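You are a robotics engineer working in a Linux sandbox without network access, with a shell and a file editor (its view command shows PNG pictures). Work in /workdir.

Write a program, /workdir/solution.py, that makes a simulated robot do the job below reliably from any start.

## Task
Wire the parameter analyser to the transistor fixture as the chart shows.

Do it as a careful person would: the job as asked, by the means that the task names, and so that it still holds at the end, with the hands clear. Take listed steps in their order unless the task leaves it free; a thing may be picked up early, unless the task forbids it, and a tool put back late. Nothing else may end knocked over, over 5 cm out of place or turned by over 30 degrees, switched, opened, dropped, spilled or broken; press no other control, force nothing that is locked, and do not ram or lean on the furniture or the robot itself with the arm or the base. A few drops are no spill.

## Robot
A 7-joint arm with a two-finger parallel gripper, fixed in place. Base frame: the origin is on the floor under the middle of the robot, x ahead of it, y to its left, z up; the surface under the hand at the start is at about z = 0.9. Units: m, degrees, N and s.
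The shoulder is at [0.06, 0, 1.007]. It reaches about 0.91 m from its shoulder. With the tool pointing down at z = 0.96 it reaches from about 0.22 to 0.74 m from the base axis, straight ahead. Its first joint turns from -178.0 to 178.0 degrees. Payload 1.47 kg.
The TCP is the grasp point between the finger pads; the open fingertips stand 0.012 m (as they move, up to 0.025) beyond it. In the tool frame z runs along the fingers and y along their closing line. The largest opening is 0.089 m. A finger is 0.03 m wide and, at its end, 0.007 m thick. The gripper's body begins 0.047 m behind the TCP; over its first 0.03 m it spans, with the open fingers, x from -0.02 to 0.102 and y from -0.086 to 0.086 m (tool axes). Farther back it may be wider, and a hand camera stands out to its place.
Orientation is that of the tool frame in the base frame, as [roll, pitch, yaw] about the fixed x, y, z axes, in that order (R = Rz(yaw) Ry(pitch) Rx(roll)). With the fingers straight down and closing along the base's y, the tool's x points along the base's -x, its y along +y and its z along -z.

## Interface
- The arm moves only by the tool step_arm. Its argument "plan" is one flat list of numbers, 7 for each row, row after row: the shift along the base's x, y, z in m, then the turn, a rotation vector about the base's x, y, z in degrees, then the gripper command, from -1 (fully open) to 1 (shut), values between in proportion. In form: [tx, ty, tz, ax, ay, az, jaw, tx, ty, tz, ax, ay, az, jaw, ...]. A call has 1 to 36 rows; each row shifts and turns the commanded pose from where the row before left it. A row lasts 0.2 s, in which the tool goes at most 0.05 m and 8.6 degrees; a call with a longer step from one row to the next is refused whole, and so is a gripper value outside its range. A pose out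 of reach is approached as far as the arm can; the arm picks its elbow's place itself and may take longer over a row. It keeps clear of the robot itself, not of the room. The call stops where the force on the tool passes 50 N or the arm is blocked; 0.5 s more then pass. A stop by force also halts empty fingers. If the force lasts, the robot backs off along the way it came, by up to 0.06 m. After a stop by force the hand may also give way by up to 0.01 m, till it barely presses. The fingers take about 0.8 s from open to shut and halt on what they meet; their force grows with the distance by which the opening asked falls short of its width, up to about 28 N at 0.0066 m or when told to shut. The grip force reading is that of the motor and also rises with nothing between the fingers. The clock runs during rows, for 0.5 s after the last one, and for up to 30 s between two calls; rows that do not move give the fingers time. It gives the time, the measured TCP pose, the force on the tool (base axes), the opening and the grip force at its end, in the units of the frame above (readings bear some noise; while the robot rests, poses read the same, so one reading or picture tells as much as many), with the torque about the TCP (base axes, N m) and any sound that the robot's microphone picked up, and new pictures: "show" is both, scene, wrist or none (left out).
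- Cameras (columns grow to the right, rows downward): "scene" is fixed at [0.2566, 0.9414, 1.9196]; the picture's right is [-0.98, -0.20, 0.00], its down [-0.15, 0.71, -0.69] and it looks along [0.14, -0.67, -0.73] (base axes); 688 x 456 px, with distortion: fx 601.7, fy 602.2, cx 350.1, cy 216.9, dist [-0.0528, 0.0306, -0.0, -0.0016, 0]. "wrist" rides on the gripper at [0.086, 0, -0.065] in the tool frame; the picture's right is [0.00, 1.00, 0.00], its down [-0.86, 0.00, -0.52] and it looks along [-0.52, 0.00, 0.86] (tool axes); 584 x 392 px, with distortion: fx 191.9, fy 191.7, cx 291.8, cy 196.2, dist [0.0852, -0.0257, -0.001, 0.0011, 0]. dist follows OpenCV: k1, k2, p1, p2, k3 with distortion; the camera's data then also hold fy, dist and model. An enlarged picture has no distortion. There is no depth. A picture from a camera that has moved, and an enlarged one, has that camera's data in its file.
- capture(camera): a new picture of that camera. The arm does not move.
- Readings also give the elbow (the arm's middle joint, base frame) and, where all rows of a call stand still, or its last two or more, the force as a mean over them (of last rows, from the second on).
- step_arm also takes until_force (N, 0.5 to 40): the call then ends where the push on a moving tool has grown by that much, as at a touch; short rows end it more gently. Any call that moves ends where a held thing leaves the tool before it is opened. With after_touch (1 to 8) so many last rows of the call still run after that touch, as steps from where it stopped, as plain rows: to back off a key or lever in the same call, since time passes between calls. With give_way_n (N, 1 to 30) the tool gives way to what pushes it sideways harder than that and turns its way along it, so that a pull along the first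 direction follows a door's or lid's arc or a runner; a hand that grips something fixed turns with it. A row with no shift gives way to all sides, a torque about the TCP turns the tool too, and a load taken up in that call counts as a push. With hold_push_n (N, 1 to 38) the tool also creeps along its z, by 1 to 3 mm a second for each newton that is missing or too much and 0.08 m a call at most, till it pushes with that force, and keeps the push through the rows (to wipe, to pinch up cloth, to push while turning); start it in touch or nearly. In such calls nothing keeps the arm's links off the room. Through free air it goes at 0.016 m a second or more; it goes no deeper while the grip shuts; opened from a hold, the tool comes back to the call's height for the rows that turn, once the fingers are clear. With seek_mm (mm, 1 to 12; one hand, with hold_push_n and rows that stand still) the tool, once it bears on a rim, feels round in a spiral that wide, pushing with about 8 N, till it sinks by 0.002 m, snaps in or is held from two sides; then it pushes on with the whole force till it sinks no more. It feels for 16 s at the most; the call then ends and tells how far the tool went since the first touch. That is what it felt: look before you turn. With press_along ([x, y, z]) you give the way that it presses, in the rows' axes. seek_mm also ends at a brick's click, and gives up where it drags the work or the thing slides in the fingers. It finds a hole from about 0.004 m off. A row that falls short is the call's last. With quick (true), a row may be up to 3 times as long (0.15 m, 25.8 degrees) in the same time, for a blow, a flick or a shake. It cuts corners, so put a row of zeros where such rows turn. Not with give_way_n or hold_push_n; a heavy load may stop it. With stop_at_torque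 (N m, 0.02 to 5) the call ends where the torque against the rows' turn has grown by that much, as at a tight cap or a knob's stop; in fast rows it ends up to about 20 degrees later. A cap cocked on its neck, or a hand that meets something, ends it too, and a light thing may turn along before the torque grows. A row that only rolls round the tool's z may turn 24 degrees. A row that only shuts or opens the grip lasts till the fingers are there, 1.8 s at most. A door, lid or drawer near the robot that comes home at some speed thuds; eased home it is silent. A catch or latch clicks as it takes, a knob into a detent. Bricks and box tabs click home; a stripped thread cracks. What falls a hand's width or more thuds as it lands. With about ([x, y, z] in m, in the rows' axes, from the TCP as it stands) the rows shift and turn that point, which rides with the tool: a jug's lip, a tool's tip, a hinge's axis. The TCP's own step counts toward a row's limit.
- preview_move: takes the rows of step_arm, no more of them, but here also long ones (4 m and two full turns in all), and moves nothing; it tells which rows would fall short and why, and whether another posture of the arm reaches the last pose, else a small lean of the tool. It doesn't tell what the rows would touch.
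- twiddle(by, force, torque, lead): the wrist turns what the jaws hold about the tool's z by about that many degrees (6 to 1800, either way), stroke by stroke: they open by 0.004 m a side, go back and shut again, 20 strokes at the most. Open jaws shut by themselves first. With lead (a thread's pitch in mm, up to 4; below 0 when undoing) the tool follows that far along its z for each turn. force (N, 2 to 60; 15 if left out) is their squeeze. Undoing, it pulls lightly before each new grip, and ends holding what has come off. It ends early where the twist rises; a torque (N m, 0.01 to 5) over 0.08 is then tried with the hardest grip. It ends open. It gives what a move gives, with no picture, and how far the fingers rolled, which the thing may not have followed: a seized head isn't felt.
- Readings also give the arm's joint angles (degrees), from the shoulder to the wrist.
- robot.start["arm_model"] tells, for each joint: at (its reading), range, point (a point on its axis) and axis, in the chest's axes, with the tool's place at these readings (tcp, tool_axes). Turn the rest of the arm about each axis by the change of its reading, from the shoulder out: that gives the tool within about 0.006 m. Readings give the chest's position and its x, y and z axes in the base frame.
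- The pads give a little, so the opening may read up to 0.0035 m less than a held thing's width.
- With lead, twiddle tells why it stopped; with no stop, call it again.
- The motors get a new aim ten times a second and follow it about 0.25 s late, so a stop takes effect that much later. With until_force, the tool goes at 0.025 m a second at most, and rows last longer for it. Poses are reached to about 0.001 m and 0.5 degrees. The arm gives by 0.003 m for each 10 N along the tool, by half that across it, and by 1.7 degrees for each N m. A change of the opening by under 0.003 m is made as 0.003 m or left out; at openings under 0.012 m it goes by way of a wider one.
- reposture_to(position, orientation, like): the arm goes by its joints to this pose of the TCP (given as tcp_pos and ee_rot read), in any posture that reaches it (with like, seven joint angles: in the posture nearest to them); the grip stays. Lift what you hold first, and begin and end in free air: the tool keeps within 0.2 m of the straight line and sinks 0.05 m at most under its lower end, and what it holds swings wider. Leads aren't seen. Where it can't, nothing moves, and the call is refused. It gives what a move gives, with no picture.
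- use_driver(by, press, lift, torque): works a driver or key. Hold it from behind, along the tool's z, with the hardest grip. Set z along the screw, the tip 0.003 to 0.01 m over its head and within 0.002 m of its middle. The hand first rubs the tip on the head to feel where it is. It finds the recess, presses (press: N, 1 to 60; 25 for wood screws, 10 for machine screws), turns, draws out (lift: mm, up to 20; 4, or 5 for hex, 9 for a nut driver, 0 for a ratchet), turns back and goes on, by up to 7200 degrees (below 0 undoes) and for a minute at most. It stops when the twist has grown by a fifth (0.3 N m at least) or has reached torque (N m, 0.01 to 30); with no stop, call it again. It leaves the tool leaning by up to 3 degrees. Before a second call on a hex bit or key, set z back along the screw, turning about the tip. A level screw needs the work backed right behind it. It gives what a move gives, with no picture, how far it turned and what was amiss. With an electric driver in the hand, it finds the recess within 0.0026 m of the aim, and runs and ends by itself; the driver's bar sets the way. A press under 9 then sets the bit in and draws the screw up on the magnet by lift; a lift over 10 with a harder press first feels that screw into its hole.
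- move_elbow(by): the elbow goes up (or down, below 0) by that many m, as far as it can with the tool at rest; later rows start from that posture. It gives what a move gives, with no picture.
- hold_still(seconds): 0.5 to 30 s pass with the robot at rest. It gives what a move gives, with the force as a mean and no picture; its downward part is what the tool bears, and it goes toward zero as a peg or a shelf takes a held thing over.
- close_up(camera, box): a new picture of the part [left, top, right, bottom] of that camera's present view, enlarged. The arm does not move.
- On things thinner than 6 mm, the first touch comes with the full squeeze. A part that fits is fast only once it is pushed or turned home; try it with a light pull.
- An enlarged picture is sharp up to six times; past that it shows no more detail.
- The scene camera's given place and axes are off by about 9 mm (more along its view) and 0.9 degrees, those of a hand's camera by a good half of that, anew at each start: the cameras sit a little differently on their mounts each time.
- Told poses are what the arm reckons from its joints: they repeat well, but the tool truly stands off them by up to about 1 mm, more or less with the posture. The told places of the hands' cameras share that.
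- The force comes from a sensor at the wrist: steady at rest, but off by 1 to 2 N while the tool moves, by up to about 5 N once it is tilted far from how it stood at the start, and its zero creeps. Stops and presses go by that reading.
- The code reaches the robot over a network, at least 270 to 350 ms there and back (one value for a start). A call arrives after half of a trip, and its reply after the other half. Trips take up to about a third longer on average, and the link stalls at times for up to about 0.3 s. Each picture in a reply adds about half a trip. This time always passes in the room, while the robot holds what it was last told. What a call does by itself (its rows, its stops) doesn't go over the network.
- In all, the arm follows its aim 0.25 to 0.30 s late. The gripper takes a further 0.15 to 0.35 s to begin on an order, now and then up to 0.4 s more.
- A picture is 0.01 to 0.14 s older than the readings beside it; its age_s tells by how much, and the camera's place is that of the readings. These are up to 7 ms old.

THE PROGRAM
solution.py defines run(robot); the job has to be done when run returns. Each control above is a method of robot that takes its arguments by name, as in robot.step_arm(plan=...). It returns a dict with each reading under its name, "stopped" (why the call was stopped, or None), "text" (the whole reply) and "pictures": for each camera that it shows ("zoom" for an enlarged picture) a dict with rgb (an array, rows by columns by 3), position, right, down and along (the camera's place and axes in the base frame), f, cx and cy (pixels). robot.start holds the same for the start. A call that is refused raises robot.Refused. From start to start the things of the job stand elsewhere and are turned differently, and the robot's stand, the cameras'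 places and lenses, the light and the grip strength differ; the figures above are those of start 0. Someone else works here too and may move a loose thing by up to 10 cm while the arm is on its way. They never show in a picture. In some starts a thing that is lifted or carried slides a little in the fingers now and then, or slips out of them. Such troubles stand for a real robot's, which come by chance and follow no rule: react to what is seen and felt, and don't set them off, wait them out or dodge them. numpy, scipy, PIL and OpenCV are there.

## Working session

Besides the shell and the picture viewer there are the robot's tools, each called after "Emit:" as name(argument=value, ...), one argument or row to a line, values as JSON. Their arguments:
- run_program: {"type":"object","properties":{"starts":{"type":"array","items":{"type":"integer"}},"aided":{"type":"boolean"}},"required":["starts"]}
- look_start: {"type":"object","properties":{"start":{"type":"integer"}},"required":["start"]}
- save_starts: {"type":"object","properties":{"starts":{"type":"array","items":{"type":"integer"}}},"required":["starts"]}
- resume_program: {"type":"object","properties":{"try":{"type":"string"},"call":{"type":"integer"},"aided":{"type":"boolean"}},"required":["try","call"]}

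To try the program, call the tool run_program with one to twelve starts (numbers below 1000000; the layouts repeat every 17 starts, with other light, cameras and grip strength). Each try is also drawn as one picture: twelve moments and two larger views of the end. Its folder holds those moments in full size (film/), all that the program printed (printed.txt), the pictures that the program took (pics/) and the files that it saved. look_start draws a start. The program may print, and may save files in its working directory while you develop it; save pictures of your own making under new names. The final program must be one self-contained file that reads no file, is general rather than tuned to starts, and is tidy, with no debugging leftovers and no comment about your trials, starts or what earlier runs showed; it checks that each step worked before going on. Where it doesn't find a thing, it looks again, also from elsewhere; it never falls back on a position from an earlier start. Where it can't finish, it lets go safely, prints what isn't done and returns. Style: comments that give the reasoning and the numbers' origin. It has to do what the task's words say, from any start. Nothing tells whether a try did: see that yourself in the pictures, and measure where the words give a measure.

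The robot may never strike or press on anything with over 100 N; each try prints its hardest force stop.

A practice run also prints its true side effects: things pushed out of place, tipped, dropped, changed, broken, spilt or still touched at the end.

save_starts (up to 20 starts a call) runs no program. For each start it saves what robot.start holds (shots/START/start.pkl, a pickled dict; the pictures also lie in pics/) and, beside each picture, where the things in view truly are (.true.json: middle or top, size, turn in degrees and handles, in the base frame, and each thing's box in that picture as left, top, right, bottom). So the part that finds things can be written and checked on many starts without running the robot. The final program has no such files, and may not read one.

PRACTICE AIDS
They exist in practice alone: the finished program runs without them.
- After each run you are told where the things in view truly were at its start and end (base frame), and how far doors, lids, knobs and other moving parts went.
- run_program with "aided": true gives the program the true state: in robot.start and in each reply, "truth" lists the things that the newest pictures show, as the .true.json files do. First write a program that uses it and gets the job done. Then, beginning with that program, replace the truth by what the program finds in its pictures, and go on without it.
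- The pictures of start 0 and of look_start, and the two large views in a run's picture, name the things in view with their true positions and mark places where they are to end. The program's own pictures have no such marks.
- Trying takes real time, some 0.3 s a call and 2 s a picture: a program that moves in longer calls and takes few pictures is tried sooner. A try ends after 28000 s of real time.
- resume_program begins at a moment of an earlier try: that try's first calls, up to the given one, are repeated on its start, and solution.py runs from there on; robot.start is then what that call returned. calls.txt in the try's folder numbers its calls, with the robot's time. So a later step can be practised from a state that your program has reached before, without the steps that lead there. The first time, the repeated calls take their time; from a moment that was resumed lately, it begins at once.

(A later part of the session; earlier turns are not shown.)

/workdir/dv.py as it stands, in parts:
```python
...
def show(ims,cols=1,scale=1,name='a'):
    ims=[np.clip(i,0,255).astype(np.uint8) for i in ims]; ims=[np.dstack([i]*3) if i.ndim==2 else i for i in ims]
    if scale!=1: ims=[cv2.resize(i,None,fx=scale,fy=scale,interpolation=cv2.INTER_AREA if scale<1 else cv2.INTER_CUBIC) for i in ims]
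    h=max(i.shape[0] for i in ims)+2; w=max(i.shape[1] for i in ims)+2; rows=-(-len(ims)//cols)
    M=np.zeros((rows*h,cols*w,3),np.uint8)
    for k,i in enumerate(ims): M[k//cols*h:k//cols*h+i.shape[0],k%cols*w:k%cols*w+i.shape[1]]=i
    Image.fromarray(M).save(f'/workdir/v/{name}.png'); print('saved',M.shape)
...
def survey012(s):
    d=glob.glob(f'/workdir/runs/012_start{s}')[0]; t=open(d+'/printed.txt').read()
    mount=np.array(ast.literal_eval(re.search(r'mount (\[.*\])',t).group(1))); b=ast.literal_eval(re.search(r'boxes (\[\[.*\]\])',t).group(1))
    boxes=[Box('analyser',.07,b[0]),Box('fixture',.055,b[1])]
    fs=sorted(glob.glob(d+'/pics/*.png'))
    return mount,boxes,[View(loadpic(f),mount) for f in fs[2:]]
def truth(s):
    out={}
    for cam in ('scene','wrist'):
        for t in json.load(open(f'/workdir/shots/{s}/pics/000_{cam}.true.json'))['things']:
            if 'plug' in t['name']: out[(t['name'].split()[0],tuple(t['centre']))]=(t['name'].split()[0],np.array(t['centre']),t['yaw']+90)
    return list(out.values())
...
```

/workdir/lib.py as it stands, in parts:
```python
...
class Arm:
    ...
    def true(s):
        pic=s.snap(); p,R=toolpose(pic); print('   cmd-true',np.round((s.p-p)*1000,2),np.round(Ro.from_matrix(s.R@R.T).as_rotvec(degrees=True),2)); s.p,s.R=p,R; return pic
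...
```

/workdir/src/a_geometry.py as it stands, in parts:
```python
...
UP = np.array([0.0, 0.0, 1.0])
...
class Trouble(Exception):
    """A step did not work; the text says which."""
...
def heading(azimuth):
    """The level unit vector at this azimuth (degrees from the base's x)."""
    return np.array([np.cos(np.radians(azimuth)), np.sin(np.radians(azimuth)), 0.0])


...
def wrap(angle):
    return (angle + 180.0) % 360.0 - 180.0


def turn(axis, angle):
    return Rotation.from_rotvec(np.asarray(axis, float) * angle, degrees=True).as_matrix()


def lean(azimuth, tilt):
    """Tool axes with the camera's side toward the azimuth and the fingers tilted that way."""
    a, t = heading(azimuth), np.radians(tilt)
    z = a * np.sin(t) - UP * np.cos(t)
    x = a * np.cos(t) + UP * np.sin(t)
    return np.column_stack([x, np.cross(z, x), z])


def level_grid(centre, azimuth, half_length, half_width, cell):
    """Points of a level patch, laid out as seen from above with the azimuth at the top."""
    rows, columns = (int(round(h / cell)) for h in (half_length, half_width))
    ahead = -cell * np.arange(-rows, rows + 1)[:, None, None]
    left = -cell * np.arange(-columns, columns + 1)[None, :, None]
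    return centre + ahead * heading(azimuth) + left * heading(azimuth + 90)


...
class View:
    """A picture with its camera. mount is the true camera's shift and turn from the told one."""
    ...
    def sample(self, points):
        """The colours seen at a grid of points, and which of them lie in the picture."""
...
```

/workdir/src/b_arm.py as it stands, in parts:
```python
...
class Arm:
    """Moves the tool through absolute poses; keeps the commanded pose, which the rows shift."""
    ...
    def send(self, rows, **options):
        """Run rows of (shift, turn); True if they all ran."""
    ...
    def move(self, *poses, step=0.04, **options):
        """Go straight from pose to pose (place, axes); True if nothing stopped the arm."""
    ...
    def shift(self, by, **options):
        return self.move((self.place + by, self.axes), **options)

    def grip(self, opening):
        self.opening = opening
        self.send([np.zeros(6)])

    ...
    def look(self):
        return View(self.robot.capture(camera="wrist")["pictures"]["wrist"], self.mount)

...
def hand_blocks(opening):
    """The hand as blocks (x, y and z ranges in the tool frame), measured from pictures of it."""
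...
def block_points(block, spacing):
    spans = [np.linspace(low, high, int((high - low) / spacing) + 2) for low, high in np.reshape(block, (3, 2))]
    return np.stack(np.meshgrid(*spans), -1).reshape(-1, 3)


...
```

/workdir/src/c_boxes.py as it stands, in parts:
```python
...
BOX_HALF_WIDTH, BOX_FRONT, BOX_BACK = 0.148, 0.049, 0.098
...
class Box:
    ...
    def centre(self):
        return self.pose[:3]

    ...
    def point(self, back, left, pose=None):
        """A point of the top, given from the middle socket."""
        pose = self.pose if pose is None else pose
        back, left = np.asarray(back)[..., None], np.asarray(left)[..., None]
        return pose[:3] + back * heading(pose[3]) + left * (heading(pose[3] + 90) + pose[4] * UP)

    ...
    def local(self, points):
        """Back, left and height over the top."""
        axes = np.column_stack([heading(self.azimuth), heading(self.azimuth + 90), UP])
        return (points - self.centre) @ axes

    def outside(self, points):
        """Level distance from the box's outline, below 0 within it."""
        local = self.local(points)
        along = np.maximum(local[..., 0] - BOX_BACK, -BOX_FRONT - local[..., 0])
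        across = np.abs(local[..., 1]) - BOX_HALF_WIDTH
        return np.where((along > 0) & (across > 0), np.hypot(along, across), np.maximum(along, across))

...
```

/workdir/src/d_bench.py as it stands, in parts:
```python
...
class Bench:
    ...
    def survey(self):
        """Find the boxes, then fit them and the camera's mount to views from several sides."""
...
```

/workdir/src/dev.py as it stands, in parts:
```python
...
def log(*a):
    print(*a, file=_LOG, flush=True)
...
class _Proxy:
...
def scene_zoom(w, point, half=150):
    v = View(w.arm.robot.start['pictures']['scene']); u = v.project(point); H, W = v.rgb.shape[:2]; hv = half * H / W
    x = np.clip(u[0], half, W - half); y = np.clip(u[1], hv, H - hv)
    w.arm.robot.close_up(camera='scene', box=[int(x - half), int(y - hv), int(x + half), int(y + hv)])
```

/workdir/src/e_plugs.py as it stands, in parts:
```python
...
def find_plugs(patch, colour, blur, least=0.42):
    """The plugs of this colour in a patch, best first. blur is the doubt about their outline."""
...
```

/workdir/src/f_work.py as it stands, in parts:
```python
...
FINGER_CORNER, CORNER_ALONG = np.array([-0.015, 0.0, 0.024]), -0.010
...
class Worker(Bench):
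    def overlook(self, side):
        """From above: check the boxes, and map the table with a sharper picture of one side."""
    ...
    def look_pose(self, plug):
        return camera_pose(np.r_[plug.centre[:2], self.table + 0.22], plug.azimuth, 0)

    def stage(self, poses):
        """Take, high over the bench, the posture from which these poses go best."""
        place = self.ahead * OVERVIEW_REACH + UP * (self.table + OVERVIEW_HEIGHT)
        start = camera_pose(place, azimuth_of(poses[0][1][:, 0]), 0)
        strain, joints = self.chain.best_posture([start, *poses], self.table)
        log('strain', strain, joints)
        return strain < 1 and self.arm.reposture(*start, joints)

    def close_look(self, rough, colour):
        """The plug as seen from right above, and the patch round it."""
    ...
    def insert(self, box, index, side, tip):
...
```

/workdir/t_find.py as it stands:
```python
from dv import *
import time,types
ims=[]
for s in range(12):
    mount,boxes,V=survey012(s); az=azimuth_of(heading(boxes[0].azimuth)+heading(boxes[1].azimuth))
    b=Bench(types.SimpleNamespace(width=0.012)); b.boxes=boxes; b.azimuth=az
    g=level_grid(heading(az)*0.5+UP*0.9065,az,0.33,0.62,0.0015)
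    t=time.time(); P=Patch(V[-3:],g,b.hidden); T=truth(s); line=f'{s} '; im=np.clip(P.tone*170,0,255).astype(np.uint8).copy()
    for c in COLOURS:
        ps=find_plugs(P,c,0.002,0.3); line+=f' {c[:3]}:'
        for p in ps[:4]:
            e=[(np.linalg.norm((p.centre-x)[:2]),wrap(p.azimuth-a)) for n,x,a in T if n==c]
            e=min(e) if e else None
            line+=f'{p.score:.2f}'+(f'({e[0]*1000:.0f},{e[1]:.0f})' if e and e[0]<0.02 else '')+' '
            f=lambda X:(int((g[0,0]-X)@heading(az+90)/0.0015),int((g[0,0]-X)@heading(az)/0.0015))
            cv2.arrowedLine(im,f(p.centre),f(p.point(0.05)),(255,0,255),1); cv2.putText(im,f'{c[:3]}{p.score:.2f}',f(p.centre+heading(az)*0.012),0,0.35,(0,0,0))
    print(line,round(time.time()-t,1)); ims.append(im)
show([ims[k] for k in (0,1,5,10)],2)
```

```bash
cd /workdir && cat src/e_plugs.py src/f_work.py src/dev.py e_main.py dv.py mk.sh
```

```text
# ---------------------------------------------------------------- finding plugs

# A plug along its pin, from its middle: the relief's end, the body's two ends, the pin's tip.
RELIEF_END, BODY_REAR, BODY_FRONT, PIN_TIP = -0.026, -0.0155, 0.0135, 0.028
PLUG_WIDTH, CORD_WIDTH = 0.013, 0.0036
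# Hues (degrees) of the insulation, with the grey table as white, and how far each may stray.
HUES = {"red": (2, 13), "orange": (25, 13), "yellow": (52, 16), "green": (137, 35), "blue": (212, 25)}
COLOURS = (*HUES, "black", "white")


class Plug:
    """A plug that lies flat: its middle, the azimuth of its pin, and how well it matched."""

    def __init__(self, centre, azimuth, score):
        self.centre, self.azimuth, self.score = centre, azimuth, score

    def point(self, along):
        return self.centre + along * heading(self.azimuth)

    def local(self, points):
        offset = points - self.centre
        return offset @ heading(self.azimuth), offset @ heading(self.azimuth + 90)


def hue_and_chroma(tone):
    """These two stay as they are under a white highlight."""
    x = tone[..., 0] - (tone[..., 1] + tone[..., 2]) / 2
    y = (tone[..., 1] - tone[..., 2]) * np.sqrt(3) / 2
    return np.degrees(np.arctan2(y, x)), np.hypot(x, y)


def ramp(values, zero_at, one_at):
    return np.clip((values - zero_at) / (one_at - zero_at), 0, 1)


class Patch:
    """A level patch as seen from above, pieced from views; tone is the colour over the table's."""

    def __init__(self, views, grid, hidden):
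        self.grid = grid
        self.cell = float(np.linalg.norm(grid[0, 1] - grid[0, 0]))
        self.azimuth = azimuth_of(grid[0, 0] - grid[1, 0])
        self.tone = np.ones(grid.shape, np.float32)
        self.seen = np.zeros(grid.shape[:2], bool)
        for view in views:
            colours, seen = view.sample(grid)
            seen &= ~hidden(view, grid)
            if seen.sum() > 100:
                # Each picture has its own exposure. The table is most of its lighter half.
                light = colours[seen & (colours.sum(-1) >= np.median(colours[seen].sum(-1)))]
                self.tone[seen] = colours[seen] / np.percentile(light, 30, axis=0)
                self.seen |= seen
        # The table's own shading and glare: a median over 5 cm, more than any plug covers.
        coarse = cv2.resize(self.tone, None, fx=self.cell / 0.004, fy=self.cell / 0.004, interpolation=cv2.INTER_AREA)
        coarse = cv2.medianBlur(np.uint8(np.clip(coarse * 150, 0, 255)), 13)
        self.ground = cv2.resize(np.float32(coarse) / 150, grid.shape[1::-1], interpolation=cv2.INTER_LINEAR)

    def paint(self, colour):
        """How much each cell has this colour: 1 on a lead, 0 on the table."""
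        tone = cv2.GaussianBlur(self.tone, (0, 0), max(0.0005 / self.cell, 0.5))
        hue, chroma = hue_and_chroma(tone)
        saturation = chroma / tone.max(-1).clip(0.45)
        grey = ramp(saturation, 0.3, 0.18)
        if colour in HUES:
            middle, spread = HUES[colour]
            amount = ramp(np.abs(wrap(hue - middle)), spread, 0.6 * spread) * ramp(saturation, 0.15, 0.38)
        elif colour == "black":
            amount = grey * ramp(tone.mean(-1) / self.ground.mean(-1).clip(0.6), 0.78, 0.55)
        else:
            # White is only a seventh lighter than the table and a little warmer; the shadow
            # round it counts against the surroundings and so helps.
            step = tone - self.ground
            amount = grey * np.clip((step.mean(-1) + step[..., 0] - step[..., 2] - 0.04) / 0.18, -0.1, 1)
        return np.float32(amount * self.seen)

    def anything(self):
        """How much each cell is covered by a lead of whatever colour."""
        return np.max([self.paint(colour) for colour in COLOURS], axis=0)


def plug_filter(cell, angle, blur):
    """Weights that sum to about 1 on a plug's paint; angle is the pin's, from the patch's top."""
    reach = int(0.044 / cell)
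    down, right = cell * np.mgrid[-reach:reach + 1, -reach:reach + 1]
    c, s = np.cos(np.radians(angle)), np.sin(np.radians(angle))
    along, aside = -down * c - right * s, np.abs(down * s - right * c)
    half = PLUG_WIDTH / 2

    def zone(rear, front, inner, outer):
        inside = np.minimum(np.minimum(along - rear, front - along), np.minimum(aside - inner, outer - aside))
        weights = np.clip(inside / cell + 0.5, 0, 1)
        return weights / weights.sum()

    body = zone(BODY_REAR, BODY_FRONT, -1, half) * 0.75
    # The relief and the cord share the body's colour and the pin doesn't: that tells the ends apart.
    cord = zone(RELIEF_END - 0.012, BODY_REAR, -1, 0.0025) * 0.25
    flanks = zone(BODY_REAR, BODY_FRONT, half + blur, half + blur + 0.004) * 0.7
    nose = zone(BODY_FRONT + blur, BODY_FRONT + blur + 0.008, -1, half) * 0.25
    shoulders = zone(BODY_REAR - blur - 0.008, BODY_REAR - blur, 0.0045, half + 0.003) * 0.2
    return np.float32(body + cord - flanks - nose - shoulders)


def find_plugs(patch, colour, blur, least=0.42):
    """The plugs of this colour in a patch, best first. blur is the doubt about their outline."""
    paint = patch.paint(colour)
    best, angles = np.full(paint.shape, -1.0), np.zeros(paint.shape)
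    for angle in range(0, 360, 10):
        score = cv2.filter2D(paint, -1, plug_filter(patch.cell, angle, blur), borderType=cv2.BORDER_CONSTANT)
        angles[score > best] = angle
        best = np.maximum(best, score)
    # A real plug lies on the light table, unlike a key of the keyboard.
    best *= ramp(patch.ground.mean(-1), 0.5, 0.65)
    # It also has a cord, unlike a stripe of floor tape. Gaps where other cords cross are bridged.
    pieces, _ = ndimage.label(ndimage.maximum_filter(paint > 0.3, 2 * int(0.003 / patch.cell) + 1), np.ones((3, 3)))
    tops = np.argwhere((best == ndimage.maximum_filter(best, int(0.025 / patch.cell))) & (best > least))
    plugs = []
    margin, slack = int(0.044 / patch.cell), int(np.ceil(0.003 / patch.cell))
    padded = np.pad(paint, margin + slack)
    for row, column in tops:
        window = padded[row:row + 2 * (margin + slack) + 1, column:column + 2 * (margin + slack) + 1]
        fits = [(peak(cv2.matchTemplate(window, plug_filter(patch.cell, angle, blur), cv2.TM_CCORR)), angle)
                for angle in angles[row, column] + np.arange(-9, 9.1, 1.5)]
        (down, right, _), angle = max(fits, key=lambda fit: fit[0][2])
        centre = grid_point(patch.grid, row + down - slack, column + right - slack)
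        extent = np.linalg.norm(patch.grid[pieces == pieces[row, column]] - centre, axis=1).max()
        score = best[row, column] * (1.0 if extent > 0.05 else 0.8)
        plugs.append(Plug(centre, wrap(patch.azimuth + angle), float(score)))
    return sorted(plugs, key=lambda plug: -plug.score)


# ---------------------------------------------------------------- picking and plugging in

# The hand takes a lying plug leaning this far toward its pin. Turned by a right angle, it then
# leans 40 degrees the other way with the pin down, and the cord leaves freely beside the fingers.
PICK_TILT = 50
# The finger corner that is lowest in that lean, and the place along the plug where it goes.
FINGER_CORNER, CORNER_ALONG = np.array([-0.015, 0.0, 0.024]), -0.010
PIN_LENGTH = PIN_TIP - BODY_FRONT


class Grasp:
    def __init__(self, plug, table, skew, height, opening):
        self.plug, self.skew, self.height, self.opening = plug, skew, height, opening
        self.axes = lean(plug.azimuth + skew, PICK_TILT)
        corner = plug.centre + CORNER_ALONG * heading(plug.azimuth + skew)
        self.place = np.r_[corner[:2], table + height] - self.axes @ FINGER_CORNER


class Worker(Bench):

    def overlook(self, side):
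        """From above: check the boxes, and map the table with a sharper picture of one side."""
        self.go_over()
        view = self.arm.look()
        if self.follow_boxes(view):
            self.go_over()
            view = self.arm.look()
        level = UP * (self.table + PLUG_WIDTH / 2)
        half = [self.ahead * ahead + self.left * left * side + level for ahead in (0.24, 0.72) for left in (-0.1, 0.58)]
        views = [view, self.arm.look_at(half)]
        return Patch(views, level_grid(self.ahead * 0.5 + level, self.azimuth, 0.32, 0.62, 0.0015), self.hidden)

    def look_pose(self, plug):
        return camera_pose(np.r_[plug.centre[:2], self.table + 0.22], plug.azimuth, 0)

    def stage(self, poses):
        """Take, high over the bench, the posture from which these poses go best."""
        place = self.ahead * OVERVIEW_REACH + UP * (self.table + OVERVIEW_HEIGHT)
        start = camera_pose(place, azimuth_of(poses[0][1][:, 0]), 0)
        strain, joints = self.chain.best_posture([start, *poses], self.table)
        log('strain', strain, joints)
        return strain < 1 and self.arm.reposture(*start, joints)

    def close_look(self, rough, colour):
        """The plug as seen from right above, and the patch round it."""
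        self.arm.move(self.look_pose(rough))
        grid = level_grid(np.r_[rough.centre[:2], self.table + 0.009], rough.azimuth, 0.06, 0.085, 0.0005)
        patch = Patch([self.arm.look_at(grid[::len(grid) - 1, ::grid.shape[1] - 1])], grid, self.hidden)
        plugs = find_plugs(patch, colour, 0.0007)
        log('close', [(p.centre, round(p.azimuth, 1), round(p.score, 2)) for p in plugs[:2]])
        return (plugs[0] if plugs and plugs[0].score > 0.6 else None), patch

    def clearance(self, place, axes, opening):
        """How far the hand in this pose keeps from the boxes and the plugs that stand in them."""
        points = place + np.vstack([block_points(block, 0.01) for block in hand_blocks(opening)]) @ axes.T
        gaps = []
        for box in self.boxes:
            over = box.local(points)[:, 2]
            gaps.append(np.maximum(box.outside(points), over).min())
            for index in box.plugged:
                aside = np.linalg.norm((points - box.socket(index))[:, :2], axis=1)
                gaps.append(np.maximum(aside - 0.009, over - 0.05).min())
        return min(gaps)

    def plan_grasp(self, plug, patch):
        along, aside = plug.local(patch.grid)
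        beside = (np.abs(aside) > PLUG_WIDTH / 2 + 0.0012) & (np.abs(aside) < 0.021) & (np.abs(along - CORNER_ALONG + 0.0) < 0.005)
        clutter = (patch.anything()[beside] > 0.6).sum() * patch.cell ** 2 * 1e6
        height = 0.0045 if clutter > 8 else 0.001
        for skew in (0, 10, -10, 20, -20, 30, -30, 40, -40):
            grasp = Grasp(plug, self.table, skew, height, 0.022 + 0.0004 * abs(skew))
            gap = self.clearance(grasp.place, grasp.axes, grasp.opening)
            if gap > 0.005:
                log('grasp skew', skew, 'gap', round(gap, 4), 'clutter', clutter)
                return grasp
        raise Trouble("no room for the hand at the plug")

    def pick(self, grasp):
        """Take the plug; gives its pin's tip in the tool frame."""
        arm = self.arm
        arm.opening = grasp.opening
        arm.move((grasp.place + UP * 0.07, grasp.axes), (grasp.place + UP * 0.025, grasp.axes))
        table = self.table
        if grasp.height < 0.003:
            arm.move((grasp.place - UP * 0.005, grasp.axes), step=0.003, until_force=3, show="wrist")
            view = View(arm.reply["pictures"]["wrist"], arm.mount)
            touch = (view.tcp + view.tool_axes @ FINGER_CORNER)[2]
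            log('touch', round((touch - table) * 1000, 1), 'xy err', (view.tcp - grasp.place) * 1000)
            arm.place, arm.axes = view.tcp, view.tool_axes
            arm.shift(UP * 0.001)
        else:
            arm.move((grasp.place, grasp.axes), until_force=4)
        arm.opening = 0.0
        arm.send([np.zeros(6)], show="wrist")
        view = View(arm.reply["pictures"]["wrist"], arm.mount)
        if not 0.011 < arm.width < 0.0145:
            raise Trouble(f"the fingers closed to {arm.width}")
        tip = np.r_[(grasp.plug.centre + PIN_TIP * heading(grasp.plug.azimuth + grasp.skew))[:2], table + PLUG_WIDTH / 2]
        tip = (tip - view.tcp) @ view.tool_axes
        log('tip in hand', tip * 1000, 'width', arm.width)
        return tip * [1, 0, 1]

    def upright(self, box, side):
        """The tool's axes with the pin down. Twenty degrees off square keep the last joint off its stop."""
        return lean(box.azimuth + 160 * side, PICK_TILT - 90)

    def route(self, box, index, side, tip):
        axes = self.upright(box, side)
        over = box.socket(index) - axes @ tip
        return [(over + UP * 0.085 - heading(box.azimuth) * 0.11, axes), (over + UP * 0.085, axes), (over + UP * 0.025, axes)]

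    def insert(self, box, index, side, tip):
        arm = self.arm
        arm.move((arm.place + UP * 0.04, arm.axes), *self.route(box, index, side, tip), step=0.025)
        socket = box.socket(index)
        if arm.width < 0.011:
            raise Trouble("the plug slipped out")
        arm.shift(-UP * 0.013, until_force=4)
        view = arm.look_at(socket + UP * np.array([[-0.008], [0.05]]))
        seen, score = spot_socket(view, socket, 0.006)
        side_axis = view.tool_axes[:, 1]
        aim = socket + side_axis * ((seen - socket) @ side_axis) * (score > 0.6)
        now = view.tcp + view.tool_axes @ tip
        log('hover', 'score', round(score, 2), 'seen-socket', (seen - socket) * 1000, 'tip-aim', (now - aim) * 1000)
        arm.shift(aim + UP * 0.005 - now)
        start = arm.place.copy()
        forward = np.cross(side_axis, UP)
        forward *= np.sign(forward @ heading(box.azimuth))
        for offset in (0, 0.003, -0.003, 0.006, -0.006):
            arm.move((start + forward * offset, arm.axes))
            zero = arm.force
            arm.heard = ""
            rec = []
            for k in range(22):
                arm.shift(-UP * 0.0025)
                depth = socket[2] - (arm.tcp + arm.tool_axes @ tip)[2]
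                force = arm.force - zero
                rec.append(f"{depth * 1000:.1f}:{force[2]:.1f}({force @ forward:.1f},{force @ side_axis:.1f})")
                if "snap" in arm.heard or force[2] > (38 if depth > 0.003 else 11):
                    break
            log('poke', offset, arm.heard, *rec)
            if "snap" in arm.heard:
                break
            arm.look_at(socket + UP * np.array([[-0.008], [0.05]]))
            if depth > 0.005:
                break
            arm.move((start + forward * offset, arm.axes))
        seated = "snap" in arm.heard
        arm.look_at(socket + UP * np.array([[-0.008], [0.05]]))
        arm.place = arm.tcp + 0.3 * (arm.place - arm.tcp)
        arm.grip(0.024)
        arm.move((arm.place - arm.axes[:, 2] * 0.06, arm.axes), (arm.place - arm.axes[:, 2] * 0.12 + UP * 0.08, arm.axes))
        if not seated:
            raise Trouble("the plug did not snap in")
        box.plugged[index] = True

    def connect(self, colour, box, index, side):
        patch = self.overlook(side)
        plugs = [plug for plug in find_plugs(patch, colour, 0.002) if plug.score > 0.55]
        log('rough', [(p.centre, round(p.azimuth, 1), round(p.score, 2)) for p in plugs[:4]])
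        plugs.sort(key=lambda plug: (plug.score < 0.72, -side * (plug.centre @ self.left)))
        for rough in plugs:
            hand = 1 if wrap(rough.azimuth - self.azimuth) > 0 else -1
            grasp = Grasp(rough, self.table, 0, 0.001, 0.022)
            if not self.stage([self.look_pose(rough), (grasp.place, grasp.axes),
                               *self.route(box, index, hand, np.array([0.0133, 0, 0.05]))]):
                continue
            plug, patch = self.close_look(rough, colour)
            if plug:
                break
        else:
            raise Trouble("no plug found")
        self.insert(box, index, hand, self.pick(self.plan_grasp(plug, patch)))




# ---- dev only
_LOG = open('log.txt', 'w')
def log(*a):
    print(*a, file=_LOG, flush=True)
_CALLS = [0]
class _Proxy:
    def __init__(s, robot): s.r = robot; s.start = robot.start; s.Refused = robot.Refused
    def __getattr__(s, name):
        f = getattr(s.r, name)
        def call(**kw):
            _CALLS[0] += 1
            try: r = f(**kw)
            except s.r.Refused as e:
                log('   .', _CALLS[0], name, 'REFUSED', e); raise
            if 'tcp_pos' in r and name not in ('capture', 'close_up'):
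                extra=[l for l in r['text'].split('\n') if l.split(':')[0] not in ('t','tcp_pos','ee_rot','wrist_force','moment','gripper_width','grip_force','joint angles','elbow','chest position','chest axes','mean force') and 'joints allow' not in l and not l.startswith('stopped') and 'picture' not in l]
                log('   .', _CALLS[0], name[:4], r['t'], r['tcp_pos'], 'F', r['wrist_force'], 'w', r['gripper_width'], 'q', [int(v) for v in r['joint angles']], (r['stopped'] or '')[:60], *extra, '[pic]' if r.get('pictures') else '')
            else: log('   .', _CALLS[0], name, kw.get('camera'))
            return r
        return call
np.set_printoptions(precision=4, suppress=True, linewidth=200)
def scene_zoom(w, point, half=150):
    v = View(w.arm.robot.start['pictures']['scene']); u = v.project(point); H, W = v.rgb.shape[:2]; hv = half * H / W
    x = np.clip(u[0], half, W - half); y = np.clip(u[1], hv, H - hv)
    w.arm.robot.close_up(camera='scene', box=[int(x - half), int(y - hv), int(x + half), int(y + hv)])
def run(robot):
    w=Worker(Arm(_Proxy(robot))); w.survey()
    log('mount',w.arm.mount.tolist()); log('boxes',[x.pose.tolist() for x in w.boxes],'table',w.table,'az',w.azimuth)
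    e=np.array([(View(p,w.arm.mount).project(w.boxes[n].socket(i))-px)/p['f']*1000 for p,n,i,px in w.sightings]); log('n',len(e),'err mrad',np.abs(e).mean(0),np.abs(e).max(0))
    res=[]
    for k,(c,f) in enumerate(zip(('red','orange','blue','green','yellow','black','white'),(3,1,4,2,6,7,5))):
        for box,index,side in ((w.boxes[0],k,1),(w.boxes[1],f-1,-1)):
            log('=====',c,box.name,index)
            try: w.connect(c,box,index,side); res.append('ok')
            except Trouble as t:
                log('TROUBLE',t); res.append(str(t)); w.arm.grip(0.03); w.arm.shift(UP*0.15)
    w.overlook(1)
    print(res)
import json, glob, os, sys, pickle, numpy as np, cv2
from PIL import Image
src=''.join(open(f).read() for f in sorted(glob.glob('/workdir/src/[a-z]_*.py')))
exec(compile(src,'sol','exec'))
np.set_printoptions(precision=4, suppress=True, linewidth=200)
def rundir(run): return glob.glob(f'/workdir/runs/{int(run):03d}_*')[0]
def loadpic(f):
    d=json.load(open(f[:-4]+'.json')); d={k:(np.array(v) if isinstance(v,list) else v) for k,v in d.items()}
    d['rgb']=np.array(Image.open(f).convert('RGB')); return d
def pics(run,pat='*'): return sorted(glob.glob(rundir(run)+f'/pics/{pat}.png'),key=lambda f:int(os.path.basename(f).split('_')[0]))
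def pic(run,n): return loadpic([f for f in pics(run,f'{n:03d}_*') if 'scene' not in f or n>0][0])
def show(ims,cols=1,scale=1,name='a'):
    ims=[np.clip(i,0,255).astype(np.uint8) for i in ims]; ims=[np.dstack([i]*3) if i.ndim==2 else i for i in ims]
    if scale!=1: ims=[cv2.resize(i,None,fx=scale,fy=scale,interpolation=cv2.INTER_AREA if scale<1 else cv2.INTER_CUBIC) for i in ims]
    h=max(i.shape[0] for i in ims)+2; w=max(i.shape[1] for i in ims)+2; rows=-(-len(ims)//cols)
    M=np.zeros((rows*h,cols*w,3),np.uint8)
    for k,i in enumerate(ims): M[k//cols*h:k//cols*h+i.shape[0],k%cols*w:k%cols*w+i.shape[1]]=i
    Image.fromarray(M).save(f'/workdir/v/{name}.png'); print('saved',M.shape)
import re,ast
def survey012(s):
    d=glob.glob(f'/workdir/runs/012_start{s}')[0]; t=open(d+'/printed.txt').read()
    mount=np.array(ast.literal_eval(re.search(r'mount (\[.*\])',t).group(1))); b=ast.literal_eval(re.search(r'boxes (\[\[.*\]\])',t).group(1))
    boxes=[Box('analyser',.07,b[0]),Box('fixture',.055,b[1])]
    fs=sorted(glob.glob(d+'/pics/*.png'))
    return mount,boxes,[View(loadpic(f),mount) for f in fs[2:]]
def truth(s):
    out={}
    for cam in ('scene','wrist'):
        for t in json.load(open(f'/workdir/shots/{s}/pics/000_{cam}.true.json'))['things']:
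            if 'plug' in t['name']: out[(t['name'].split()[0],tuple(t['centre']))]=(t['name'].split()[0],np.array(t['centre']),t['yaw']+90)
    return list(out.values())
def rd(run,s): return f'/workdir/runs/{run:03d}_start{s}'
def allpics(run,s): return sorted(glob.glob(rd(run,s)+'/pics/*.png'),key=lambda f:(int(os.path.basename(f).split('_')[0]),f))
def index(run,s):
    "per-plug sections of log.txt: (title, lines, picture files)"
    fs=[f for f in allpics(run,s) if not os.path.basename(f).startswith('000')]
    calls=[l.split() for l in open(rd(run,s)+'/calls.txt')]; T={int(c[0]):float(c[1]) for c in calls if c and c[0].isdigit()}
    secs=[['survey',[],[]]]; k=0
    for l in open(rd(run,s)+'/log.txt'):
        if l.startswith('====='): secs.append([l.strip()[6:],[],[]])
        secs[-1][1].append(l.rstrip().replace('np.float64','').replace('array',''))
        if l.startswith('   .') and (' capture ' in l or ' close_up ' in l or l.rstrip().endswith('[pic]')) and k<len(fs): secs[-1][2].append(fs[k]); k+=1
    return secs
def getmount(run,s):
    t=open(rd(run,s)+'/log.txt').read(); return np.array(ast.literal_eval(re.search(r'mount (\[.*\])',t).group(1)))
#!/bin/sh
# usage: mk.sh [experiment.py]  (dev build) ; mk.sh final
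cd /workdir
if [ "$1" = final ]; then cat src/[a-z]_*.py > solution.py; else cat src/[a-z]_*.py src/dev.py $1 > solution.py; fi
python3 -m py_compile solution.py && wc -l solution.py
```

```bash
cd /workdir && ls runs && ls runs/012_start10/pics && cat > /tmp/p.py <<'E'
import sys; sys.path.insert(0,'/workdir')
from dv import *
ims=[]
for s in (0,10,11):
    mount,boxes,views=survey012(s)
    fs=sorted(glob.glob(f'/workdir/runs/012_start{s}/pics/*.png'))
    print(s,[b.pose for b in boxes],[os.path.basename(f) for f in fs])
    g=level_grid(np.array([0.52,-0.08,0.903]),0,0.27,0.42,0.001)
    out=np.zeros(g.shape,np.float32)
    for v in views[-3:]:
        c,seen=v.sample(g); out[seen]=c[seen]
    ims.append(out)
show(ims,1,1)
E
python3 /tmp/p.py
```

```text
002_start0
003_start1
004_start1
005_start1
006_start1
007_start14
008_start10
009_start10
010_start12
011_start10
012_start0
012_start1
012_start10
012_start11
012_start2
012_start3
012_start4
012_start5
012_start6
012_start7
012_start8
012_start9
013_start1
013_start6
000_scene.json
000_scene.png
000_wrist.json
000_wrist.png
004_wrist.json
004_wrist.png
006_zoom.json
006_zoom.png
009_zoom.json
009_zoom.png
011_zoom.json
011_zoom.png
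014_zoom.json
014_zoom.png
016_zoom.json
016_zoom.png
019_zoom.json
019_zoom.png
021_wrist.json
021_wrist.png
022_zoom.json
022_zoom.png
025_wrist.json
025_wrist.png
026_zoom.json
026_zoom.png
027_zoom.json
027_zoom.png
0 [array([ 0.6242,  0.1299,  0.9708, -0.0267, -0.0032]), array([ 0.6248, -0.2099,  0.9557, -0.0268, -0.0023])] ['000_scene.png', '000_wrist.png', '004_wrist.png', '006_zoom.png', '009_zoom.png', '011_zoom.png', '014_zoom.png', '016_zoom.png', '019_zoom.png', '021_wrist.png', '022_zoom.png', '025_wrist.png', '026_zoom.png', '027_zoom.png']
10 [array([ 0.6268,  0.129 ,  0.9714, -0.2268,  0.0011]), array([ 0.614 , -0.1963,  0.9566,  1.021 , -0.0001])] ['000_scene.png', '000_wrist.png', '004_wrist.png', '006_zoom.png', '009_zoom.png', '011_zoom.png', '014_zoom.png', '016_zoom.png', '019_zoom.png', '021_wrist.png', '022_zoom.png', '025_wrist.png', '026_zoom.png', '027_zoom.png']
11 [array([ 0.6751,  0.1812,  0.9705, -0.0571, -0.0016]), array([ 0.6646, -0.1416,  0.9558,  0.6314,  0.0003])] ['000_scene.png', '000_wrist.png', '004_wrist.png', '006_zoom.png', '009_zoom.png', '012_zoom.png', '014_zoom.png', '017_zoom.png', '019_zoom.png', '022_wrist.png', '023_zoom.png', '026_wrist.png', '027_zoom.png', '028_zoom.png']
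saved (1629, 843, 3)
```

View /workdir/v/a.png

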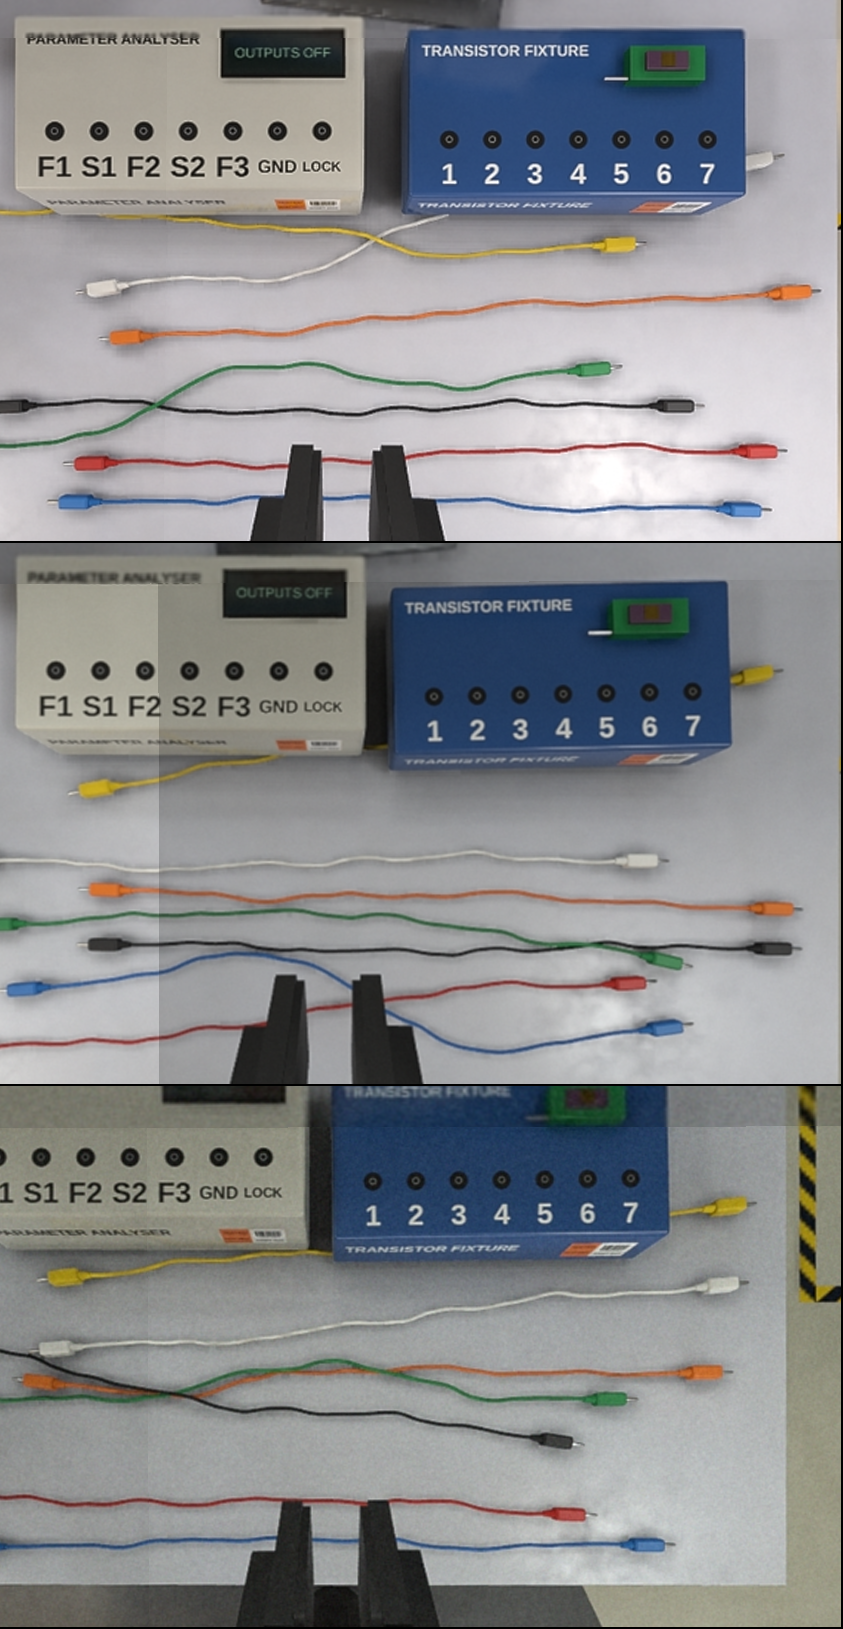

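```bash
cd /workdir && cat > /tmp/p.py <<'E'
import sys; sys.path.insert(0,'/workdir')
from dv import *
def clearance(boxes, place, axes, opening):
    points = place + np.vstack([block_points(block, 0.01) for block in hand_blocks(opening)]) @ axes.T
    return min(np.maximum(box.outside(points), box.local(points)[:, 2]).min() for box in boxes)
for s in range(12):
    mount,boxes,views=survey012(s)
    for c,p,az in truth(s):
        d=min(b.outside(p) for b in boxes)
        if d<0.085:
            res=[]
            for tilt,roll in ((50,0),(50,15),(50,25),(20,0),(0,0),(20,20),(-20,0)):
                ok=[]
                for skew in (0,10,-10,20,-20,30,-30,40,-40):
                  for sg in (1,-1):
                    axes=turn(heading(az+skew),roll*sg)@lean(az+skew,tilt); w=0.02+0.0004*abs(skew)
                    tips=np.array([[x,y,0.024] for x in(-.015,.015) for y in (-w/2-.007,w/2+.007)])@axes.T
                    corner=np.array([-0.015*np.sign(tilt),0,0.024])
                    place=p+heading(az+skew)*(-0.010*np.sign(tilt))-axes@corner; place[2]=0.901-tips[:,2].min()
                    if clearance(boxes,place,axes,w)>0.004: ok.append(skew)
                res.append(f't{tilt}r{roll}:{ok[0] if ok else "-"}')
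            print(s,c,p,round(wrap(az)),round(d,3),*res)
E
python3 /tmp/p.py
```

```text
Traceback (most recent call last):
  File "/tmp/p.py", line 22, in <module>
    print(s,c,p,round(wrap(az)),round(d,3),*res)
                                ~~~~~^^^^^
TypeError: type numpy.ndarray doesn't define __round__ method
```

```bash
cd /workdir && python3 -c "
import json
t=json.load(open('shots/10/pics/000_scene.true.json'))['things']
for x in t[:5]: print(x)
"; grep -n truth t_find.py | head
```

```text
{'name': 'red lead', 'centre': [0.317, 0.044, 0.903], 'corners': [[0.283, 0.349, 0.906], [0.349, -0.261, 0.906], [0.349, -0.261, 0.906], [0.283, 0.349, 0.906]], 'top_z': 0.906, 'box': [286, 196, 449, 376]}
{'name': 'red plug', 'centre': [0.28, 0.374, 0.906], 'size': [0.013, 0.013, 0.054], 'yaw': 6.0, 'tilt': 90, 'foot_top_z': [0.9, 0.913], 'box': [268, 375, 287, 397]}
{'name': 'red plug', 'centre': [0.351, -0.286, 0.906], 'size': [0.013, 0.013, 0.054], 'yaw': -176.0, 'tilt': 90, 'foot_top_z': [0.9, 0.913], 'box': [448, 185, 460, 197]}
{'name': 'orange lead', 'centre': [0.435, -0.097, 0.902], 'corners': [[0.44, 0.209, 0.906], [0.426, -0.404, 0.906], [0.426, -0.404, 0.906], [0.44, 0.209, 0.906]], 'top_z': 0.906, 'box': [291, 152, 460, 284]}
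{'name': 'orange plug', 'centre': [0.441, 0.234, 0.906], 'size': [0.013, 0.013, 0.054], 'yaw': -1.0, 'tilt': 90, 'foot_top_z': [0.9, 0.913], 'box': [273, 283, 292, 299]}
8:    t=time.time(); P=Patch(V[-3:],g,b.hidden); T=truth(s); line=f'{s} '; im=np.clip(P.tone*170,0,255).astype(np.uint8).copy()
```

```bash
cd /workdir && sed -i 's/round(wrap(az)),round(d,3)/np.round(wrap(az)),np.round(d,3)/' /tmp/p.py && sed -i 's/for c,p,az in truth(s):/for c,p,az in truth(s):\n        az=float(az)/' /tmp/p.py && sed -i 's/^for s in range(12):/for s in range(12):/' /tmp/p.py && python3 - <<'E'
s=open('/tmp/p.py').read()
s=s.replace("print(s,c,p,","print(s,c,p,").replace("for c,p,az in truth(s):","for c,p,az in truth(s):")
open('/tmp/p.py','w').write(s)
E
python3 /tmp/p.py
```

```text
0 yellow [ 0.546 -0.276  0.906] -88.0 0.03 t50r0:40 t50r15:10 t50r25:0 t20r0:- t0r0:- t20r20:0 t-20r0:-
1 orange [ 0.55  -0.298  0.906] -89.0 0.026 t50r0:- t50r15:20 t50r25:0 t20r0:- t0r0:- t20r20:0 t-20r0:-
1 yellow [0.524 0.267 0.906] 90.0 0.052 t50r0:-20 t50r15:-10 t50r25:0 t20r0:-40 t0r0:- t20r20:0 t-20r0:10
1 yellow [ 0.524 -0.397  0.906] -90.0 0.065 t50r0:20 t50r15:0 t50r25:0 t20r0:0 t0r0:0 t20r20:0 t-20r0:0
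2 yellow [0.581 0.354 0.906] 93.0 0.046 t50r0:-30 t50r15:-20 t50r25:0 t20r0:- t0r0:- t20r20:0 t-20r0:20
2 yellow [ 0.602 -0.309  0.906] -89.0 0.064 t50r0:- t50r15:30 t50r25:10 t20r0:0 t0r0:0 t20r20:0 t-20r0:0
3 yellow [0.587 0.27  0.907] 94.0 0.038 t50r0:-40 t50r15:-30 t50r25:-10 t20r0:- t0r0:- t20r20:0 t-20r0:10
3 yellow [ 0.581 -0.392  0.906] -91.0 0.054 t50r0:40 t50r15:10 t50r25:0 t20r0:0 t0r0:0 t20r20:0 t-20r0:0
4 yellow [ 0.57  -0.175  0.906] -96.0 0.054 t50r0:30 t50r15:10 t50r25:0 t20r0:0 t0r0:0 t20r20:0 t-20r0:0
5 yellow [0.525 0.287 0.906] 79.0 0.052 t50r0:-10 t50r15:0 t50r25:0 t20r0:-30 t0r0:- t20r20:0 t-20r0:-
5 yellow [ 0.535 -0.375  0.906] -89.0 0.078 t50r0:20 t50r15:0 t50r25:0 t20r0:0 t0r0:0 t20r20:0 t-20r0:0
6 yellow [0.168 0.655 0.906] 134.0 0.047 t50r0:-30 t50r15:-10 t50r25:0 t20r0:- t0r0:20 t20r20:0 t-20r0:0
6 yellow [0.634 0.181 0.906] -46.0 0.034 t50r0:40 t50r15:10 t50r25:0 t20r0:- t0r0:-30 t20r20:0 t-20r0:0
7 yellow [0.576 0.398 0.906] 91.0 0.054 t50r0:-30 t50r15:-10 t50r25:0 t20r0:- t0r0:10 t20r20:0 t-20r0:0
7 yellow [ 0.587 -0.266  0.906] -89.0 0.038 t50r0:40 t50r15:10 t50r25:0 t20r0:- t0r0:-40 t20r20:0 t-20r0:0
8 yellow [0.588 0.349 0.906] 91.0 0.038 t50r0:-40 t50r15:-20 t50r25:0 t20r0:- t0r0:- t20r20:0 t-20r0:40
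8 yellow [ 0.596 -0.315  0.906] -89.0 0.059 t50r0:- t50r15:30 t50r25:0 t20r0:0 t0r0:0 t20r20:0 t-20r0:0
9 yellow [0.541 0.347 0.906] 90.0 0.077 t50r0:-40 t50r15:-20 t50r25:-10 t20r0:0 t0r0:0 t20r20:0 t-20r0:0
9 yellow [ 0.538 -0.317  0.906] -90.0 0.038 t50r0:40 t50r15:10 t50r25:0 t20r0:- t0r0:- t20r20:0 t-20r0:-
10 yellow [0.541 0.245 0.906] 100.0 0.037 t50r0:- t50r15:-30 t50r25:-10 t20r0:- t0r0:- t20r20:0 t-20r0:30
10 yellow [ 0.656 -0.409  0.907] -80.0 0.065 t50r0:- t50r15:- t50r25:40 t20r0:0 t0r0:0 t20r20:0 t-20r0:0
11 yellow [0.597 0.274 0.906] 96.0 0.029 t50r0:- t50r15:-40 t50r25:-20 t20r0:- t0r0:- t20r20:-10 t-20r0:-
```

```bash
cd /workdir
cat > e_peel.py <<'E'
import os
class G2:
    def __init__(s, point, azimuth, tilt, roll, opening, table):
        s.axes = turn(heading(azimuth), roll) @ lean(azimuth, tilt)
        s.corner = FINGER_CORNER * [np.sign(tilt), 1, 1]
        s.rise = (opening / 2 + 0.007) * abs(np.sin(np.radians(roll)))
        s.place = np.r_[point[:2], table + s.rise] - s.axes @ s.corner
        s.opening = opening
def plan(w, plug, tilts=(50,35,20)):
    opts=[(abs(skew)/10+abs(roll)/6+(50-tilt)/30,skew,roll,tilt) for skew in (0,10,-10,20,-20,30,-30) for roll in (0,12,-12,20,-20,28,-28) for tilt in tilts]
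    for c,skew,roll,tilt in sorted(opts):
        g=G2(plug.centre+CORNER_ALONG*heading(plug.azimuth+skew),plug.azimuth+skew,tilt,roll,0.021+0.0004*abs(skew),w.table)
        if w.clearance(g.place,g.axes,g.opening)>0.005:
            log('grasp',skew,roll,tilt); return g
    raise Trouble('no room')
def take(w,g):
    arm=w.arm; arm.opening=g.opening
    arm.move((g.place+UP*0.09,g.axes),(g.place+UP*0.02,g.axes))
    arm.move((g.place-UP*0.005,g.axes),step=0.003,until_force=3,show='wrist')
    v=View(arm.reply['pictures']['wrist'],arm.mount); log('touch',(v.tcp-g.place)*1000)
    arm.place,arm.axes=v.tcp,v.tool_axes; arm.shift(UP*0.001)
    arm.opening=0.0; arm.send([np.zeros(6)],show='wrist'); log('width',arm.width)
def run(robot):
    log(os.getcwd())
    w=Worker(Arm(_Proxy(robot))); w.survey(); arm=w.arm
    log('mount',w.arm.mount.tolist()); log('boxes',[x.pose.tolist() for x in w.boxes],'table',w.table,'az',w.azimuth)
    fx=w.boxes[1]; colour='white' if abs(fx.centre[1]+0.21)<0.004 else 'yellow'
    patch=w.overlook(1)
    plugs=[p for p in find_plugs(patch,colour,0.002) if p.score>0.6 and p.centre[1]>0]
    rough=plugs[0]; log(colour,rough.centre,rough.azimuth)
    w.stage([w.look_pose(rough)])
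    plug,patch=w.close_look(rough,colour)
    g=plan(w,plug); take(w,g)
    P0=fx.point(-BOX_FRONT,BOX_HALF_WIDTH-(0.04 if colour=='white' else 0))-UP*fx.height; P1=fx.point(-BOX_FRONT,-BOX_HALF_WIDTH)-UP*fx.height
    L0=np.linalg.norm(plug.centre-P0); u=np.array([-0.45,-0.15,0.88])
    axes=lean(60,20); c=np.array([0,0,0.02])
    arm.shift(UP*0.02-w.ahead*0.05)
    arm.move((np.array([0.44,0.12,1.05]),lean(80,30)),(P0+(L0-0.05)*u,axes)); zero=arm.force
    a=arm.place.copy(); b=P1+0.62*u; n=int(np.linalg.norm(b-a)/0.015)
    for k in range(1,n+1):
        ok=arm.move((a+(b-a)*k/n,axes),step=0.008); f=arm.force-zero
        log('pull',k,arm.tcp,'f',f,round(np.linalg.norm(f),1),'w',arm.width)
        if k%4==0: scene_zoom(w,fx.centre,130); arm.look()
        if not ok or np.linalg.norm(f)>38 or arm.width<0.006: break
    scene_zoom(w,fx.centre,130); arm.look()
    if arm.width>0.006:
        arm.move((np.array([0.42,-0.1,1.15]),axes),(np.array([0.42,0.15,0.94]),lean(90,20)))
    arm.grip(0.03); arm.shift(UP*0.1)
    old=[b.pose.copy() for b in w.boxes]
    w.overlook(-1)
    log('moved',[(b.pose-o) for b,o in zip(w.boxes,old)])
E
./mk.sh e_peel.py
```

```text
1001 solution.py
```

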